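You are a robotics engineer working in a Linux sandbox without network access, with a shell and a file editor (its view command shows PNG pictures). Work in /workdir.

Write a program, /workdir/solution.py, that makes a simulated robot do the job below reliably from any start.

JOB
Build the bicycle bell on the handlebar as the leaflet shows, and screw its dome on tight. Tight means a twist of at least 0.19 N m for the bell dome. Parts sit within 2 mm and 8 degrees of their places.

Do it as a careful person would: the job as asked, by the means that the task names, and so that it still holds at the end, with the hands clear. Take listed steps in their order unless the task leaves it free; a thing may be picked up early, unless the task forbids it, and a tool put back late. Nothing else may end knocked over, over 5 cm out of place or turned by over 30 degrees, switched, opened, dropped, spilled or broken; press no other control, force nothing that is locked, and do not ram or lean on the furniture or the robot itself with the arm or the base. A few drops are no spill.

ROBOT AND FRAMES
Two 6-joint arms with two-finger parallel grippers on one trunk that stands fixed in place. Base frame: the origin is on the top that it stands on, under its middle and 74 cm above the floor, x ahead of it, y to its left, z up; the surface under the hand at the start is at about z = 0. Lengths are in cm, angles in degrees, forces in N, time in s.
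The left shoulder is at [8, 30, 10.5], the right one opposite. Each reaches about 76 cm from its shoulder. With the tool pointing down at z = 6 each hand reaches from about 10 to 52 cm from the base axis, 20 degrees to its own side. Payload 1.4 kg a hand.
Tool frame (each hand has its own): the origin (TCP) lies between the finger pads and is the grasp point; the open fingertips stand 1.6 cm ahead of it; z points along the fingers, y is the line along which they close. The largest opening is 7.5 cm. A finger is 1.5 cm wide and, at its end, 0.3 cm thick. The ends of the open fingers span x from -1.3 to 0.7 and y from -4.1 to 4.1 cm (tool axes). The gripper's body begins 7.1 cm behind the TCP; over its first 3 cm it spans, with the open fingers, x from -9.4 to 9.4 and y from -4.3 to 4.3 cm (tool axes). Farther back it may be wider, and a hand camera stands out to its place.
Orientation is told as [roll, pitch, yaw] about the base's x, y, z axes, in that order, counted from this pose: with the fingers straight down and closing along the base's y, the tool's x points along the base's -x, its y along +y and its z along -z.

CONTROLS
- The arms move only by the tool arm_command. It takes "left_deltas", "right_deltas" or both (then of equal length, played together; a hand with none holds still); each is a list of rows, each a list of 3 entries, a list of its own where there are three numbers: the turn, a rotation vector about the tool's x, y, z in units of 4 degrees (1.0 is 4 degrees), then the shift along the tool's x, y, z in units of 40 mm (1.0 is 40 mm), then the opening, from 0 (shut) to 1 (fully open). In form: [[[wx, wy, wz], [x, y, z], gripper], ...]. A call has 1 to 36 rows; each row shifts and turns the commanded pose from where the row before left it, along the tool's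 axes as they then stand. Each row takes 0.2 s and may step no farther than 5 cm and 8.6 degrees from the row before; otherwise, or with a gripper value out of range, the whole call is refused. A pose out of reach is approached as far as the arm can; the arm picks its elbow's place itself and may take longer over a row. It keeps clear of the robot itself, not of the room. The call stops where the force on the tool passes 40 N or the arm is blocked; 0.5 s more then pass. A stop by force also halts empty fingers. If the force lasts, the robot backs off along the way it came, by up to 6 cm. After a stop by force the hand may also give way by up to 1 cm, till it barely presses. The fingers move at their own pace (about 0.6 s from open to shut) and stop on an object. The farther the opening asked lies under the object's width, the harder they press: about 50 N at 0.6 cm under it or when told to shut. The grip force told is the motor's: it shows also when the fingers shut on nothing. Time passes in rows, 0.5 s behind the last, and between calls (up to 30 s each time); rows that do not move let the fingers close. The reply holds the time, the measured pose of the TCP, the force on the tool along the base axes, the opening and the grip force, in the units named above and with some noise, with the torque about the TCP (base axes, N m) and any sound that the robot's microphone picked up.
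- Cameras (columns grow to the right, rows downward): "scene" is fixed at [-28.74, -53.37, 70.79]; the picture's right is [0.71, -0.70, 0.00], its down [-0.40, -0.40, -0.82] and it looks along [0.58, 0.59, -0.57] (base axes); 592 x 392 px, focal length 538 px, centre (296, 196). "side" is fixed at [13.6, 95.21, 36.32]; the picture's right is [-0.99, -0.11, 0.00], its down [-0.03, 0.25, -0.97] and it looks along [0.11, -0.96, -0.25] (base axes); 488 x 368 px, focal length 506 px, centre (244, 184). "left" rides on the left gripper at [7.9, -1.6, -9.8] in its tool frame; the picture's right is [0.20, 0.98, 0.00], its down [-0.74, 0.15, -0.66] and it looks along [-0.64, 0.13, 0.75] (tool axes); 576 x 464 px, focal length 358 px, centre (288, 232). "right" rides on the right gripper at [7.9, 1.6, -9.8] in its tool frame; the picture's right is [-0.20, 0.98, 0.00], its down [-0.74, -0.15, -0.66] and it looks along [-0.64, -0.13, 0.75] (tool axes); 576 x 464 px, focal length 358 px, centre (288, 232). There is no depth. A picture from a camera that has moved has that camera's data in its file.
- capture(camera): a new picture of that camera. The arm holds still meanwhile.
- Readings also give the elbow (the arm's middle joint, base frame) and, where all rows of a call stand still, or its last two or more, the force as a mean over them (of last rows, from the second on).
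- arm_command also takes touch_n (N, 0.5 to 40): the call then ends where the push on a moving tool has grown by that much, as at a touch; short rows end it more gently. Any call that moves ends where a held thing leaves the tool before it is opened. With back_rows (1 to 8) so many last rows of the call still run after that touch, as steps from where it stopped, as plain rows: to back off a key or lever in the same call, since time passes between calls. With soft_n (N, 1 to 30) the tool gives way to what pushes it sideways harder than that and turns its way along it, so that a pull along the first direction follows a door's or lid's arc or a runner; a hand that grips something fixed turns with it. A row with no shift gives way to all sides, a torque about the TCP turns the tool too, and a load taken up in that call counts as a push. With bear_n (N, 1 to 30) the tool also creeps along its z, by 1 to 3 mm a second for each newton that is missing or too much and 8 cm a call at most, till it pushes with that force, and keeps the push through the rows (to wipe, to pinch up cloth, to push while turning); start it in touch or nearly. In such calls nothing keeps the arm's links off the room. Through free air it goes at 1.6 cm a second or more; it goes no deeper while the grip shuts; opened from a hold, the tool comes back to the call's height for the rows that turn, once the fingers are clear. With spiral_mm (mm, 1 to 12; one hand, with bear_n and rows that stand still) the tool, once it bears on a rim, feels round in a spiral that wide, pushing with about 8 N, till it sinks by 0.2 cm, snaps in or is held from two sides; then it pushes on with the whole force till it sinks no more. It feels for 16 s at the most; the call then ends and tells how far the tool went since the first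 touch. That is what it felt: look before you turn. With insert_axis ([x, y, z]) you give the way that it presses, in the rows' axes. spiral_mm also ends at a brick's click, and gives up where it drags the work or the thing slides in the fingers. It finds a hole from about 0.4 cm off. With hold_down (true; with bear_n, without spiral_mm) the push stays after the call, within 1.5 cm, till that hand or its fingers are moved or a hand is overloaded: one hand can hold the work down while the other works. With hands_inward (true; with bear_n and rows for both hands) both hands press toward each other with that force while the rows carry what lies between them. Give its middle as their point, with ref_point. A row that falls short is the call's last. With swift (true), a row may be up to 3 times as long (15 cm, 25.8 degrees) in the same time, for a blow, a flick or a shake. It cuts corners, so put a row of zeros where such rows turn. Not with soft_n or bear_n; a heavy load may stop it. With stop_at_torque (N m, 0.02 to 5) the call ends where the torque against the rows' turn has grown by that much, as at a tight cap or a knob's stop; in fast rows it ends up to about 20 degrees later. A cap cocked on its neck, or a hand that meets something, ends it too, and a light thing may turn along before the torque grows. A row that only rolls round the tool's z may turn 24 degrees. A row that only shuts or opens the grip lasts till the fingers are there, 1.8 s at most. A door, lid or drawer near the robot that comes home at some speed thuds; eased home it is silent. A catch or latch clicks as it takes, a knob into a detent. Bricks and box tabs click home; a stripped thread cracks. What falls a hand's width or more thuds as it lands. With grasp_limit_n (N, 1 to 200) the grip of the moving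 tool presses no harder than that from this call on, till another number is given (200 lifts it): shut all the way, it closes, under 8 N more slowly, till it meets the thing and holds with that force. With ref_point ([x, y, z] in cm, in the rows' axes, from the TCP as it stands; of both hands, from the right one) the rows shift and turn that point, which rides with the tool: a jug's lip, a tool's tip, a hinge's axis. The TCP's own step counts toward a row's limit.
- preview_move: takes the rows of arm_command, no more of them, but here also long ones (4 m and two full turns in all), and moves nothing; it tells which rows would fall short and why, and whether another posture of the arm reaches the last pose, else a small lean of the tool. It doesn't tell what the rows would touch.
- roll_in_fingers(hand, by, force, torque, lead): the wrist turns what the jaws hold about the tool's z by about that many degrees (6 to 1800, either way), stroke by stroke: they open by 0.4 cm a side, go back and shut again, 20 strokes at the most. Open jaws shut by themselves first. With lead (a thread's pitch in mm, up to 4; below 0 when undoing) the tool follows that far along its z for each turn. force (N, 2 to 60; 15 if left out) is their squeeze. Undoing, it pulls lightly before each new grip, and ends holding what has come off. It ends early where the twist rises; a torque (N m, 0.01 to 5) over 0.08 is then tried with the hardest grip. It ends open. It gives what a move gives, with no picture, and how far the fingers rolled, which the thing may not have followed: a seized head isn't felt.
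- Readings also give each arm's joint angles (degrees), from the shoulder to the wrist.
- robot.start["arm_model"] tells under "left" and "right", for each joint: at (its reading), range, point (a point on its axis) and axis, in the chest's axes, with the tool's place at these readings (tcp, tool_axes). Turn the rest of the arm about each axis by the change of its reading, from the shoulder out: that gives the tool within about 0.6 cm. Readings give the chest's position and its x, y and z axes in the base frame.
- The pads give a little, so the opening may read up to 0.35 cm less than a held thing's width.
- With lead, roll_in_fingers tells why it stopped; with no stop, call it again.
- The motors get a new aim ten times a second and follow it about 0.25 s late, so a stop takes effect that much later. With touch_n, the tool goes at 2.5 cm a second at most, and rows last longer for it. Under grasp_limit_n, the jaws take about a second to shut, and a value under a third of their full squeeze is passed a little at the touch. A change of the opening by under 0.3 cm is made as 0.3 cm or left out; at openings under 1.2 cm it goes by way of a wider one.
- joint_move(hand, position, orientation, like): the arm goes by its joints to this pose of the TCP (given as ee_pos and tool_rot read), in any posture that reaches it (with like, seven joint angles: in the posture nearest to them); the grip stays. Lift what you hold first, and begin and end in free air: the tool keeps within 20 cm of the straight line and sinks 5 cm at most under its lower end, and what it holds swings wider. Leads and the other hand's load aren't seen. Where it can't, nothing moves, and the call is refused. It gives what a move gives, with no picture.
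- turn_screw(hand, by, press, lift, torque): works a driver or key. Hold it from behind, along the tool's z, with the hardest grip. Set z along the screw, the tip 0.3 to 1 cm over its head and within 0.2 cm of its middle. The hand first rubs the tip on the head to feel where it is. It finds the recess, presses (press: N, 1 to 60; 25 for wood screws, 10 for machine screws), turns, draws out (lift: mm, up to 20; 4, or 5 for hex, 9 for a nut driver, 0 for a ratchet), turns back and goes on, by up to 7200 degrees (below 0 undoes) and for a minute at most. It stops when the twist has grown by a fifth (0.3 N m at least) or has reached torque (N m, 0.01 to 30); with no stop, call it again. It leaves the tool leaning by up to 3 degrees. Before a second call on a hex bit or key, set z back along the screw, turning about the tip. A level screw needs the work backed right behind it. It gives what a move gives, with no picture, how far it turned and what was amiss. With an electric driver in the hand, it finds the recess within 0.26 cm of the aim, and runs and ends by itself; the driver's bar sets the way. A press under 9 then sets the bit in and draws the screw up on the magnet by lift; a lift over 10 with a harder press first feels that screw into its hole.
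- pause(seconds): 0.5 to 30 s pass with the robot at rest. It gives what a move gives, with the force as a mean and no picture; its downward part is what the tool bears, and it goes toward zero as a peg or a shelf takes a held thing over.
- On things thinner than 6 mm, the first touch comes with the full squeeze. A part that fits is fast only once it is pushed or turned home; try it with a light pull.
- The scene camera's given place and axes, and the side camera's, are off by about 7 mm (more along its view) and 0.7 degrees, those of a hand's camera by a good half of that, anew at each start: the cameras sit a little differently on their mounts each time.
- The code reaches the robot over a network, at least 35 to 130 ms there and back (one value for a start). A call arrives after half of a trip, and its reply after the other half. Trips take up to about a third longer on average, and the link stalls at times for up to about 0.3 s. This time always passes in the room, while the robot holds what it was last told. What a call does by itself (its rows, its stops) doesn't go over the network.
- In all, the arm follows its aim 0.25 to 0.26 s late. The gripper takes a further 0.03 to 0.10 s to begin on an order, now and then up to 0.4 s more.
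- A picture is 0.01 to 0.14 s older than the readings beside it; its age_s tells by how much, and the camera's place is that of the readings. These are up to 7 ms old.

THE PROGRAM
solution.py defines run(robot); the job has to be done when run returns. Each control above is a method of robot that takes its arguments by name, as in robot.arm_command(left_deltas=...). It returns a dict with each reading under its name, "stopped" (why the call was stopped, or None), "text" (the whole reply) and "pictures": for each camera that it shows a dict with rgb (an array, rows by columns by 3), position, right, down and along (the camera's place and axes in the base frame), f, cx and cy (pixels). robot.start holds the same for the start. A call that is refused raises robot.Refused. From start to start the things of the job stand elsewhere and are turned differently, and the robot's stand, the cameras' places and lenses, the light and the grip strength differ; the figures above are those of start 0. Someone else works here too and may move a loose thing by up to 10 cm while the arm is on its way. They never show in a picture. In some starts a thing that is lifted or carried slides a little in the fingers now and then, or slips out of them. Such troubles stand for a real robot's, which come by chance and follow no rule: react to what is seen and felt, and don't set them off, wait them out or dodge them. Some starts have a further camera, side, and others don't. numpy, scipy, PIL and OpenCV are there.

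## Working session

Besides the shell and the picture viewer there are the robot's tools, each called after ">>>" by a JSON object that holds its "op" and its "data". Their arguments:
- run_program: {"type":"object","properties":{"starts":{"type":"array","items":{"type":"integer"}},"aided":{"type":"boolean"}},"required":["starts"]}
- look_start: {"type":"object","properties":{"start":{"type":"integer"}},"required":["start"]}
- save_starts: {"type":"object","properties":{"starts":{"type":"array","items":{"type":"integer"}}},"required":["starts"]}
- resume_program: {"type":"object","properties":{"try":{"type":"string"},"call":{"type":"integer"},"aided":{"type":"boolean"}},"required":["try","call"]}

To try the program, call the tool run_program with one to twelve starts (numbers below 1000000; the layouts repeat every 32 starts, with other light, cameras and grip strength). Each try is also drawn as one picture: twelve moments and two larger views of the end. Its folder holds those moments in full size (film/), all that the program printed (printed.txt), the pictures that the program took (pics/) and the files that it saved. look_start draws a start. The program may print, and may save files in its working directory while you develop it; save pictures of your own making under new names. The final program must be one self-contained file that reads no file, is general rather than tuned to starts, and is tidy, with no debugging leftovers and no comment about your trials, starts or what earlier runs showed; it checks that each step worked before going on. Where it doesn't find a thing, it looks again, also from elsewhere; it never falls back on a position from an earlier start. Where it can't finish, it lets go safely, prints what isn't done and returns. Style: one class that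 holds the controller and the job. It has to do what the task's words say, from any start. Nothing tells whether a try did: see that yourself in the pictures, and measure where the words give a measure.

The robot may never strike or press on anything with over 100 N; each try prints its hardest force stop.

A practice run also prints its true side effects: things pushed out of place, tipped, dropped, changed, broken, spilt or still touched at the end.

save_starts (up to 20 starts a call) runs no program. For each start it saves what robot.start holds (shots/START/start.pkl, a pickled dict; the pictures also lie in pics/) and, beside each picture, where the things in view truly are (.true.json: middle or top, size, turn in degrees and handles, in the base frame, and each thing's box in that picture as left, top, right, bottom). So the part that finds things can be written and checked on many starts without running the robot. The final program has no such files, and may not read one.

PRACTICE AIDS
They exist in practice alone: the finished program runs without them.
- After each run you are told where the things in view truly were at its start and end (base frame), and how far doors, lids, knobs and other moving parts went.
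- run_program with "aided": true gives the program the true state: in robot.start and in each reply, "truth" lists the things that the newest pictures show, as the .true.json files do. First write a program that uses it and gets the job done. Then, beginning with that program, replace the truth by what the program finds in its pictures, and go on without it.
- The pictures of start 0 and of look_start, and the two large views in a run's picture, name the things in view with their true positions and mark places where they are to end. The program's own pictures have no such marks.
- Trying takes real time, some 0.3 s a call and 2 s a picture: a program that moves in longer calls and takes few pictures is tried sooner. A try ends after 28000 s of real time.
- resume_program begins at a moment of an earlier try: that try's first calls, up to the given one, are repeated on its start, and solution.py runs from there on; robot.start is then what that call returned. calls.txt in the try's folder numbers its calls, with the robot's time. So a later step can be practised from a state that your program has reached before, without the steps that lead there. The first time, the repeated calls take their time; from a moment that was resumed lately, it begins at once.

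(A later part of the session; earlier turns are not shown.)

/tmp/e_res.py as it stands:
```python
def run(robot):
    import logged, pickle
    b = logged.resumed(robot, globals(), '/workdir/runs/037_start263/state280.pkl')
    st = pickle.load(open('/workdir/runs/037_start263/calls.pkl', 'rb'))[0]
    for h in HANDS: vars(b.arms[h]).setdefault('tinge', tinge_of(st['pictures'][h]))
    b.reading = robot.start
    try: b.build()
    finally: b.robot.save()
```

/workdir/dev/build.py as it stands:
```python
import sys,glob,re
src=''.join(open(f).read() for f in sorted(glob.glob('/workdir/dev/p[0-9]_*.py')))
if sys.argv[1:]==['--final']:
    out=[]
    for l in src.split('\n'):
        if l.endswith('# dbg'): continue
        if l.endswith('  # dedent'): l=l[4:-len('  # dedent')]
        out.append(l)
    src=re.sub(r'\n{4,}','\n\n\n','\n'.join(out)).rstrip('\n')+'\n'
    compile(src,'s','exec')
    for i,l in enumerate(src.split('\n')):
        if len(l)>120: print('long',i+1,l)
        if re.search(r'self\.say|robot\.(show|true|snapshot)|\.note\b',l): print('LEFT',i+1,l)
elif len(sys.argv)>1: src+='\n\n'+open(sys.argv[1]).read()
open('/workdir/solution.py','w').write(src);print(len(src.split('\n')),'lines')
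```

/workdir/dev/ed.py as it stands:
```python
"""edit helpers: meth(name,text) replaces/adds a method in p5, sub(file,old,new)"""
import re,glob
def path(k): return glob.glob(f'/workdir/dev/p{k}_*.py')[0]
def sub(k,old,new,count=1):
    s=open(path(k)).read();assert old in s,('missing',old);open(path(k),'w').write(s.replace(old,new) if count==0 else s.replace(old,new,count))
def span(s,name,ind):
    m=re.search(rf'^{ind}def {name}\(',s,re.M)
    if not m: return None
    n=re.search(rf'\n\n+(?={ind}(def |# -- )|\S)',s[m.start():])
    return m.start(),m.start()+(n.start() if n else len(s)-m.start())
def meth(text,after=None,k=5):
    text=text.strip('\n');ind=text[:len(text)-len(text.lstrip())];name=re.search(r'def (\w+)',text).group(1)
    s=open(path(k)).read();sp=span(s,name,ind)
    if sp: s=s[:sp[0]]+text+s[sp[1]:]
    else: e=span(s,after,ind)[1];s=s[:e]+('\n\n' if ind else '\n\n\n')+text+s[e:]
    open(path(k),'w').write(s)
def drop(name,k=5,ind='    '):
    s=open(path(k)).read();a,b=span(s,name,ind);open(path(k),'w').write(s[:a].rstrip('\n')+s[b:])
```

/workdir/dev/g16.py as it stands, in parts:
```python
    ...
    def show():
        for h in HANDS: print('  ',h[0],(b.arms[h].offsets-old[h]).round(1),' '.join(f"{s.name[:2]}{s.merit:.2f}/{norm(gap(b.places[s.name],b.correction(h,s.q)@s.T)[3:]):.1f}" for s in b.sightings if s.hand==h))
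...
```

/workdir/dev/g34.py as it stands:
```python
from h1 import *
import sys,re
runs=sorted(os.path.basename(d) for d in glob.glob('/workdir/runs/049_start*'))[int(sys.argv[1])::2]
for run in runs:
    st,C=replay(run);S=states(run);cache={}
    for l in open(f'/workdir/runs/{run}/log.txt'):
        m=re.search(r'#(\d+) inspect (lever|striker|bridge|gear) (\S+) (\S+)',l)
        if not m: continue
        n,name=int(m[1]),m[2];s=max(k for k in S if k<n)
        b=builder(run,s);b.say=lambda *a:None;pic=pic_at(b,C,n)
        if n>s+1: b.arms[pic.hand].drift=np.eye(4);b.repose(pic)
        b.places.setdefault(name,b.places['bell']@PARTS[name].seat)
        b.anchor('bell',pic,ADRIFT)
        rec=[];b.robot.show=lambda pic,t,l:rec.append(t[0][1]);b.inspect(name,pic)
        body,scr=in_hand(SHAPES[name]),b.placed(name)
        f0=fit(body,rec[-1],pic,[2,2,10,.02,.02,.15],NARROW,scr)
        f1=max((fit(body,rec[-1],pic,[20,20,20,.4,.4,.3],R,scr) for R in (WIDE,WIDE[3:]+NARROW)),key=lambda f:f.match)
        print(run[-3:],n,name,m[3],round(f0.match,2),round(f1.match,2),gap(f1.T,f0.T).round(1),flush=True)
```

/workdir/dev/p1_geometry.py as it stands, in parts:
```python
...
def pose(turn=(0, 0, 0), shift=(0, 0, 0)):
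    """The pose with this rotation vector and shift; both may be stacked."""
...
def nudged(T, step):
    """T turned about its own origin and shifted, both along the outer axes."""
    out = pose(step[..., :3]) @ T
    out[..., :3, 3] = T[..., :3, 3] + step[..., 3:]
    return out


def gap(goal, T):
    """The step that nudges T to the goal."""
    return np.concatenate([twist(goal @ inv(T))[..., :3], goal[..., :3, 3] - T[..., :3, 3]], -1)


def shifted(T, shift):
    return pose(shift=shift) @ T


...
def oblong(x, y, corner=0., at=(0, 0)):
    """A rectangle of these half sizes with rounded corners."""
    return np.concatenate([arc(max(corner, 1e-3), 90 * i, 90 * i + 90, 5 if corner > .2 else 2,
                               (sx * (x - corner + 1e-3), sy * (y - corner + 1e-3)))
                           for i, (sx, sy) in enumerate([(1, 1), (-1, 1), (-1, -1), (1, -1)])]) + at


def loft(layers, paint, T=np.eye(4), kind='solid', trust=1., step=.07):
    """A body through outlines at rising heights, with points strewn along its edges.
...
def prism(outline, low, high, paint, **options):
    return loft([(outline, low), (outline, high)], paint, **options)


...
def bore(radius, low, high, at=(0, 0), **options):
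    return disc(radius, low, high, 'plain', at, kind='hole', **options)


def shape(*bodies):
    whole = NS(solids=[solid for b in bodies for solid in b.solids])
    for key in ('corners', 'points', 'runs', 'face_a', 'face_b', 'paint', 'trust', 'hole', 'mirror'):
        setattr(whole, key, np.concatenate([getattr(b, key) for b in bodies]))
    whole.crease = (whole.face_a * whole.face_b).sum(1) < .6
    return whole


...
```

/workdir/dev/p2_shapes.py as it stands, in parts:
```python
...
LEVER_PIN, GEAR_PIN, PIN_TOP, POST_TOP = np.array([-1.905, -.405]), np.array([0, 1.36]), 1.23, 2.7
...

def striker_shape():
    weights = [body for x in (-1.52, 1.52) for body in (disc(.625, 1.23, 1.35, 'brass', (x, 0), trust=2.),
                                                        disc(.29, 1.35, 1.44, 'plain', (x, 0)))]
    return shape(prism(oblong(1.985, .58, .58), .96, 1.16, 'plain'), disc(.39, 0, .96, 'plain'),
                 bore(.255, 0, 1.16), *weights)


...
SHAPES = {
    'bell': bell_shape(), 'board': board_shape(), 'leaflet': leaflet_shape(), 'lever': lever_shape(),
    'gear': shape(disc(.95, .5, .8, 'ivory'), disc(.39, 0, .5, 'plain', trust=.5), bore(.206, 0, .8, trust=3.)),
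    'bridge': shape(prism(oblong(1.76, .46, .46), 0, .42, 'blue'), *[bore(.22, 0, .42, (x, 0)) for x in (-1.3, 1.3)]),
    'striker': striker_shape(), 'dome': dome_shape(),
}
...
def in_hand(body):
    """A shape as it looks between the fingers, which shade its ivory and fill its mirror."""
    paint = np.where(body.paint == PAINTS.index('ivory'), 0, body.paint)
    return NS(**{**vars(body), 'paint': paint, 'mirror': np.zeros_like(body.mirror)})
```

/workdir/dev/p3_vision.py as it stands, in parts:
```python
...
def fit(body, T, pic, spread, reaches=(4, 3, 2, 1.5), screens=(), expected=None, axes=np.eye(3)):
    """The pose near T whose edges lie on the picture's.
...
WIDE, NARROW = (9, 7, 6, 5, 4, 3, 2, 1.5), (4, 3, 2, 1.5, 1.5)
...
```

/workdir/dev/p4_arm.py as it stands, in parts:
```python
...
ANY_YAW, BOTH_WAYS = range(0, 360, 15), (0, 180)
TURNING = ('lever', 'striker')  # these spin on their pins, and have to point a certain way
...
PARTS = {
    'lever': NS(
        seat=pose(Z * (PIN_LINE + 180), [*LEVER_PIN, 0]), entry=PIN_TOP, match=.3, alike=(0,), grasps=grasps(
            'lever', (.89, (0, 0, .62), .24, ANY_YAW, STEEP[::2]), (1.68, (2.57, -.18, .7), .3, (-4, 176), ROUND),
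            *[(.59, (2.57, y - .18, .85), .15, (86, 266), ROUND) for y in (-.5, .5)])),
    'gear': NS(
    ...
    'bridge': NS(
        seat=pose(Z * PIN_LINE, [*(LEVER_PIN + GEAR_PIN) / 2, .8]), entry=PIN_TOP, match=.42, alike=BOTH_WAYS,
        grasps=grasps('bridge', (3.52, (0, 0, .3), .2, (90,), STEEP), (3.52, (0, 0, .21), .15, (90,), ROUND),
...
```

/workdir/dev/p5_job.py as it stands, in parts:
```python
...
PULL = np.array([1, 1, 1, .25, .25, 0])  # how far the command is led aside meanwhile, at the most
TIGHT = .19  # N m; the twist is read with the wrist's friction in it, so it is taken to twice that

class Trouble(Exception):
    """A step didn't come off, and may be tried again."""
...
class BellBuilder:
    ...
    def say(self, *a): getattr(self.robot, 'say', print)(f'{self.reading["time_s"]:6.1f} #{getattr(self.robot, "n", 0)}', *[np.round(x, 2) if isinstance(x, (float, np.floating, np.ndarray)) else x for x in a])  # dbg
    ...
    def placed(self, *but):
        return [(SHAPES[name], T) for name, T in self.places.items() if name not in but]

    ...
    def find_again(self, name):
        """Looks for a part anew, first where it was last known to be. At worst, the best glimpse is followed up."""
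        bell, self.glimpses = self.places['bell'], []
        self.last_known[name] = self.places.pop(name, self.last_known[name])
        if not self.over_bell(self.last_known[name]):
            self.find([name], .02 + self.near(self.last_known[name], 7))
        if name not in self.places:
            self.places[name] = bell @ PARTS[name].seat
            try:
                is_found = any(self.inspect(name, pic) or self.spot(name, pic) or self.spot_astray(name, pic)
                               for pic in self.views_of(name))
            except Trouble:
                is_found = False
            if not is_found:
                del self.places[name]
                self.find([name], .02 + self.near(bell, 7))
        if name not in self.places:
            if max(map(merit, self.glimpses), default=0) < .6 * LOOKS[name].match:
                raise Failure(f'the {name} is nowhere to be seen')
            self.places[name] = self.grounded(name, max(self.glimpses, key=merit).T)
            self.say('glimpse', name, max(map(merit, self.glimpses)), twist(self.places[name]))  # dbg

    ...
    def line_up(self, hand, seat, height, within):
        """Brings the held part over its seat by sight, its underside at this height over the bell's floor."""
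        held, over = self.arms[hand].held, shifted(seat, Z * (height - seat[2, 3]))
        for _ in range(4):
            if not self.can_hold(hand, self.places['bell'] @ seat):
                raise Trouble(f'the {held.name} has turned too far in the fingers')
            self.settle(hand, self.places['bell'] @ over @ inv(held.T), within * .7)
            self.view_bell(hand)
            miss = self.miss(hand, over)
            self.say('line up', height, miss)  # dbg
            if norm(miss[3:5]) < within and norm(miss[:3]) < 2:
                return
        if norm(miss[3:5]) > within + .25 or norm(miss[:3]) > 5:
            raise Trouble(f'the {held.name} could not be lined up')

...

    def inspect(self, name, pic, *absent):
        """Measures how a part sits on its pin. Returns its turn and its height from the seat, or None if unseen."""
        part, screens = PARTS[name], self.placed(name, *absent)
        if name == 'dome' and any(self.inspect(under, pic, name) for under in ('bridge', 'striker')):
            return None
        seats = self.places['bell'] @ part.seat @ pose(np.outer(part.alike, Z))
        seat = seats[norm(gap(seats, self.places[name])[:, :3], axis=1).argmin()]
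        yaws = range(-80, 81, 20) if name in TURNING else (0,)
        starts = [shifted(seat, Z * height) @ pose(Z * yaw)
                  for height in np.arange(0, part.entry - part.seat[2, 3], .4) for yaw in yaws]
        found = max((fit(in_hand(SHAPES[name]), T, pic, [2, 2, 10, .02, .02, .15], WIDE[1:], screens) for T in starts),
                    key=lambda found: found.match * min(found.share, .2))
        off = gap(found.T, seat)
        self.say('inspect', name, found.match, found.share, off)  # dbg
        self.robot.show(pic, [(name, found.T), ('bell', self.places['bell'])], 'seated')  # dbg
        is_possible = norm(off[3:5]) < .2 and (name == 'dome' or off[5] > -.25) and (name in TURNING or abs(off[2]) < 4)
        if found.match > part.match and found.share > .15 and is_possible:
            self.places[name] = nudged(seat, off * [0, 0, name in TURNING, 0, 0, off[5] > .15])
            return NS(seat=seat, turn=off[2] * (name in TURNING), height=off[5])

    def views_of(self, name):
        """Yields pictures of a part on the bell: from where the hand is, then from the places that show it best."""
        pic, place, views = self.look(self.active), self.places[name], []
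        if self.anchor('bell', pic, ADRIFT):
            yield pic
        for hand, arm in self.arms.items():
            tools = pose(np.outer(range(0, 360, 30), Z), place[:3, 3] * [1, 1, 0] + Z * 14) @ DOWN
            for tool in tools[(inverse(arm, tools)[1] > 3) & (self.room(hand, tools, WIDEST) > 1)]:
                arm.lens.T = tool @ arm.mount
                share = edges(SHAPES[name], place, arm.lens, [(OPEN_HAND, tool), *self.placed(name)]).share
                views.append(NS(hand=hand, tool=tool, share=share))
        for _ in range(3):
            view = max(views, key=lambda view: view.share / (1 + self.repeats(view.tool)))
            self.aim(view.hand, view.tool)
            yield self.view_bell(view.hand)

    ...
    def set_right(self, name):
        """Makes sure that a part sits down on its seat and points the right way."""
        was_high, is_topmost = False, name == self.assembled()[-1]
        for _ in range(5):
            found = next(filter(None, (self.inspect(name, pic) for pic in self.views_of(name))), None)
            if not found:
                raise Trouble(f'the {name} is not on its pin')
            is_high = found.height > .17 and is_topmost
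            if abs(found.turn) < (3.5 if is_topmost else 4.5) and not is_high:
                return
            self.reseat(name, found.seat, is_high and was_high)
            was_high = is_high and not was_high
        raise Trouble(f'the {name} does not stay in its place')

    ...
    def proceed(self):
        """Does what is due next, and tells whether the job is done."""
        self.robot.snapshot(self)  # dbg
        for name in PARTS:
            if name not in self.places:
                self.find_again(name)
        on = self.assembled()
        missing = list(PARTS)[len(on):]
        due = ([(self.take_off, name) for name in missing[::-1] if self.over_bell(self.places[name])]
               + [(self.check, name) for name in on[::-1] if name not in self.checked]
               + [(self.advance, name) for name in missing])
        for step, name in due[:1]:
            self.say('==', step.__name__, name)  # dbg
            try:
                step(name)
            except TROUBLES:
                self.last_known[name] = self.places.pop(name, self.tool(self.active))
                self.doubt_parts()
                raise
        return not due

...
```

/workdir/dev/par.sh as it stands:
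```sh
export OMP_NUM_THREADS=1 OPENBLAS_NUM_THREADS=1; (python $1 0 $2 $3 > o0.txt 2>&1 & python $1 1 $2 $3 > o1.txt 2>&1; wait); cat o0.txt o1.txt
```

```bash
cd /workdir/dev; mkdir -p bak049; cp p?_*.py bak049/; cat > ed58.py <<'EOF'
from ed import *
sub(2, '''def striker_shape():''', '''def bridge_shape():
    """Its edges are rounded, so that only its outline and its holes show clearly."""
    layers = [(oblong(1.76 - cut, .46 - cut, .46 - cut), z) for cut, z in ((.03, 0), (0, .03), (0, .4), (.03, .43))]
    return shape(loft(layers, 'blue'), *[bore(.22, 0, .43, (x, 0)) for x in (-1.3, 1.3)])


def striker_shape():''')
sub(2, '''    'bridge': shape(prism(oblong(1.76, .46, .46), 0, .42, 'blue'), *[bore(.22, 0, .42, (x, 0)) for x in (-1.3, 1.3)]),
    'striker': striker_shape(),''', '''    'bridge': bridge_shape(), 'striker': striker_shape(),''')
EOF
python ed58.py; python build.py; cat lib.py | head -20; sh par.sh g34.py > /tmp/g34.txt; grep bridge /tmp/g34.txt
```

```text
2019 lines
import sys,pickle,glob,time
sys.path.insert(0,'/workdir/dev')
for _f in sorted(glob.glob('/workdir/dev/p[0-9]_*.py')): exec(compile(open(_f).read(),_f,'exec'))
from mont import load,mont
from geo import overlay
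from truth import truth,start
np.set_printoptions(linewidth=200,suppress=True,precision=2)
614 221 bridge 0.46 0.4 0.46 [ 2.8  5.3  1.4  0.  -0.1  0.1]
614 283 bridge 0.88 0.87 0.89 [-0.4  2.6 -2.7 -0.1 -0.   0.1]
616 190 bridge 0.93 0.94 0.94 [-1.2  1.5 -1.9 -0.1  0.1  0.1]
616 225 bridge 0.92 0.92 0.92 [-1.8  0.7 -0.8 -0.   0.   0. ]
616 277 bridge 0.88 0.83 0.87 [-3.8  5.7 -3.2 -0.1 -0.   0.1]
618 211 bridge 0.9 0.91 0.92 [-0.4  3.  -2.  -0.1  0.1  0.1]
618 241 bridge 0.0 0.0 0.0 [ 0.  0. -0.  0.  0.  0.]
618 244 bridge 0.92 0.92 0.93 [ 0.5  3.4 -1.3 -0.1  0.   0.1]
618 349 bridge 0.92 0.91 0.91 [-1.6  1.4 -1.5 -0.  -0.   0.1]
620 217 bridge 0.9 0.89 0.93 [-2.1 -0.4 -0.4 -0.   0.1  0.1]
620 282 bridge 0.84 0.85 0.87 [-0.7  3.7 -1.4 -0.1 -0.   0.1]
622 193 bridge 0.91 0.87 0.89 [-1.   2.7 -2.1 -0.1  0.1  0.2]
622 285 bridge 0.87 0.85 0.85 [-0.3  2.8 -2.  -0.1 -0.   0.2]
624 266 bridge 0.58 0.52 0.57 [-3.1  4.5  4.5  0.1 -0.2  0.2]
624 355 bridge 0.72 0.74 0.76 [-3.7  3.9 -2.3 -0.1 -0.   0.1]
615 177 bridge 0.88 0.9 0.9 [-1.3  0.9 -0.6  0.  -0.  -0. ]
615 221 bridge 0.88 0.91 0.91 [-0.7  0.2 -0.1 -0.  -0.  -0. ]
615 256 bridge 0.87 0.79 0.8 [-0.9 -3.1  3.1  0.  -0.  -0. ]
615 278 bridge 0.78 0.83 0.86 [ 2.   0.7  0.   0.1  0.1 -0.1]
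615 440 bridge 0.85 0.84 0.81 [ 2.2  0.9 -0.8 -0.1  0.   0.2]
617 246 bridge 0.51 0.71 0.9 [-2.  -5.3 -1.7  0.1  0.1 -0. ]
617 698 bridge 0.42 0.45 0.44 [-7.6  3.1 -9.6  0.1 -0.1 -0.1]
619 176 bridge 0.9 0.87 0.92 [-0.4  3.  -1.5 -0.1  0.1  0.2]
619 233 bridge 0.79 0.89 0.91 [-2.7  3.3 -1.4 -0.1 -0.   0. ]
621 200 bridge 0.9 0.85 0.86 [-2.2  2.3 -1.3 -0.   0.   0.1]
621 252 bridge 0.77 0.87 0.87 [ 1.4  0.9 -0.5 -0.   0.   0. ]
623 227 bridge 0.66 0.67 0.71 [-0.2  3.7  2.4  0.  -0.1  0.1]
623 335 bridge 0.76 0.79 0.81 [-0.6  0.1 -0.3 -0.   0.   0.1]
623 351 bridge 0.72 0.8 0.83 [-2.8 -0.9 -1.2 -0.  -0.   0. ]
625 162 bridge 0.87 0.9 0.91 [-2.   2.1  1.3  0.  -0.   0.1]
625 254 bridge 0.85 0.81 0.85 [-0.9  2.6 -1.4 -0.1  0.   0.2]
```

```bash
cd /workdir/dev; cat > ed59.py <<'EOF'
from ed import *
meth('''
    def inspect(self, name, pic, *absent):
        """Measures how a part sits on its pin. Returns its turn and its height from the seat, or None if unseen.

        It doesn't count as seen there if it fits the picture clearly better when let off the pin.
        """
        part, body, screens = PARTS[name], in_hand(SHAPES[name]), self.placed(name, *absent)
        if name == 'dome' and any(self.inspect(under, pic, name) for under in ('bridge', 'striker')):
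            return None
        seats = self.places['bell'] @ part.seat @ pose(np.outer(part.alike, Z))
        seat = seats[norm(gap(seats, self.places[name])[:, :3], axis=1).argmin()]
        yaws = range(-80, 81, 20) if name in TURNING else (0,)
        starts = [shifted(seat, Z * height) @ pose(Z * yaw)
                  for height in np.arange(0, part.entry - part.seat[2, 3], .4) for yaw in yaws]
        found = max((fit(body, T, pic, [2, 2, 10, .02, .02, .15], WIDE[1:], screens) for T in starts),
                    key=lambda found: found.match * min(found.share, .2))
        off, astray = gap(found.T, seat), fit(body, found.T, pic, [20, 20, 20, .4, .4, .3], WIDE[2:] + NARROW, screens)
        self.say('inspect', name, found.match, found.share, off, astray.match)  # dbg
        self.robot.show(pic, [(name, found.T), ('bell', self.places['bell'])], 'seated')  # dbg
        is_possible = norm(off[3:5]) < .2 and (name == 'dome' or off[5] > -.25) and (name in TURNING or abs(off[2]) < 4)
        if found.match > max(part.match, astray.match - .15) and found.share > .15 and is_possible:
            self.places[name] = nudged(seat, off * [0, 0, name in TURNING, 0, 0, off[5] > .15])
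            return NS(seat=seat, turn=off[2] * (name in TURNING), height=off[5])
''')
meth('''
    def confirm(self, name):
        """Inspects a part till more pictures have shown it on its pin than not."""
        votes = 0
        for pic in self.views_of(name):
            found = self.inspect(name, pic)
            votes += 1 if found else -1
            if votes > 0:
                return found
        raise Trouble(f'the {name} is not on its pin')
''', after='views_of')
sub(5, '''            found = next(filter(None, (self.inspect(name, pic) for pic in self.views_of(name))), None)
            if not found:
                raise Trouble(f'the {name} is not on its pin')
''', '''            found = self.confirm(name)
''')
sub(5, '''        for _ in range(3):
            view = max(views''', '''        for _ in range(4):
            view = max(views''')
sub(4, "entry=PIN_TOP, match=.42, alike=BOTH_WAYS", "entry=PIN_TOP, match=.6, alike=BOTH_WAYS")
sub(5, "[(self.check, name) for name in on[::-1] if name not in self.checked]", "[(self.check, name) for name in CHECKS if name in on and name not in self.checked]")
sub(5, "TIGHT = .19", "CHECKS = ('dome', 'bridge', 'gear', 'striker', 'lever')  # in this order: a bridge astray would keep the striker up\nTIGHT = .19")
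EOF
python ed59.py; python build.py; cat res.sh; cat e_res.py; ls ../runs/049_start617/state2* ../runs/049_start617/state42*
```

```text
2031 lines
# sh res.sh 020_start59 252 -> build a resuming solution, print the call to resume from
sed "s/RUN/$1/;s/NUM/$2/" e_res.py > /tmp/e_res.py; python build.py /tmp/e_res.py; head -$2 ../runs/$1/calls.txt | grep -v capture | tail -1
def run(robot):
    import logged, pickle
    b = logged.resumed(robot, globals(), '/workdir/runs/RUN/stateNUM.pkl')
    st = pickle.load(open('/workdir/runs/RUN/calls.pkl', 'rb'))[0]
    for h in HANDS: vars(b.arms[h]).setdefault('tinge', tinge_of(st['pictures'][h]))
    b.reading = robot.start
    try: b.build()
    finally: b.robot.save()
../runs/049_start617/state216.pkl
../runs/049_start617/state227.pkl
../runs/049_start617/state235.pkl
../runs/049_start617/state245.pkl
../runs/049_start617/state246.pkl
../runs/049_start617/state247.pkl
../runs/049_start617/state28.pkl
../runs/049_start617/state423.pkl
```

```bash
cd /workdir; cd dev; cat res.sh; wc -l p*.py; ls /workdir/runs | tail -15
```

```text
# sh res.sh 020_start59 252 -> build a resuming solution, print the call to resume from
sed "s/RUN/$1/;s/NUM/$2/" e_res.py > /tmp/e_res.py; python build.py /tmp/e_res.py; head -$2 ../runs/$1/calls.txt | grep -v capture | tail -1
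   139 p1_geometry.py
   132 p2_shapes.py
   251 p3_vision.py
   201 p4_arm.py
  1307 p5_job.py
  2030 total
048_start611
048_start612
048_start613
049_start614
049_start615
049_start616
049_start617
049_start618
049_start619
049_start620
049_start621
049_start622
049_start623
049_start624
049_start625
```

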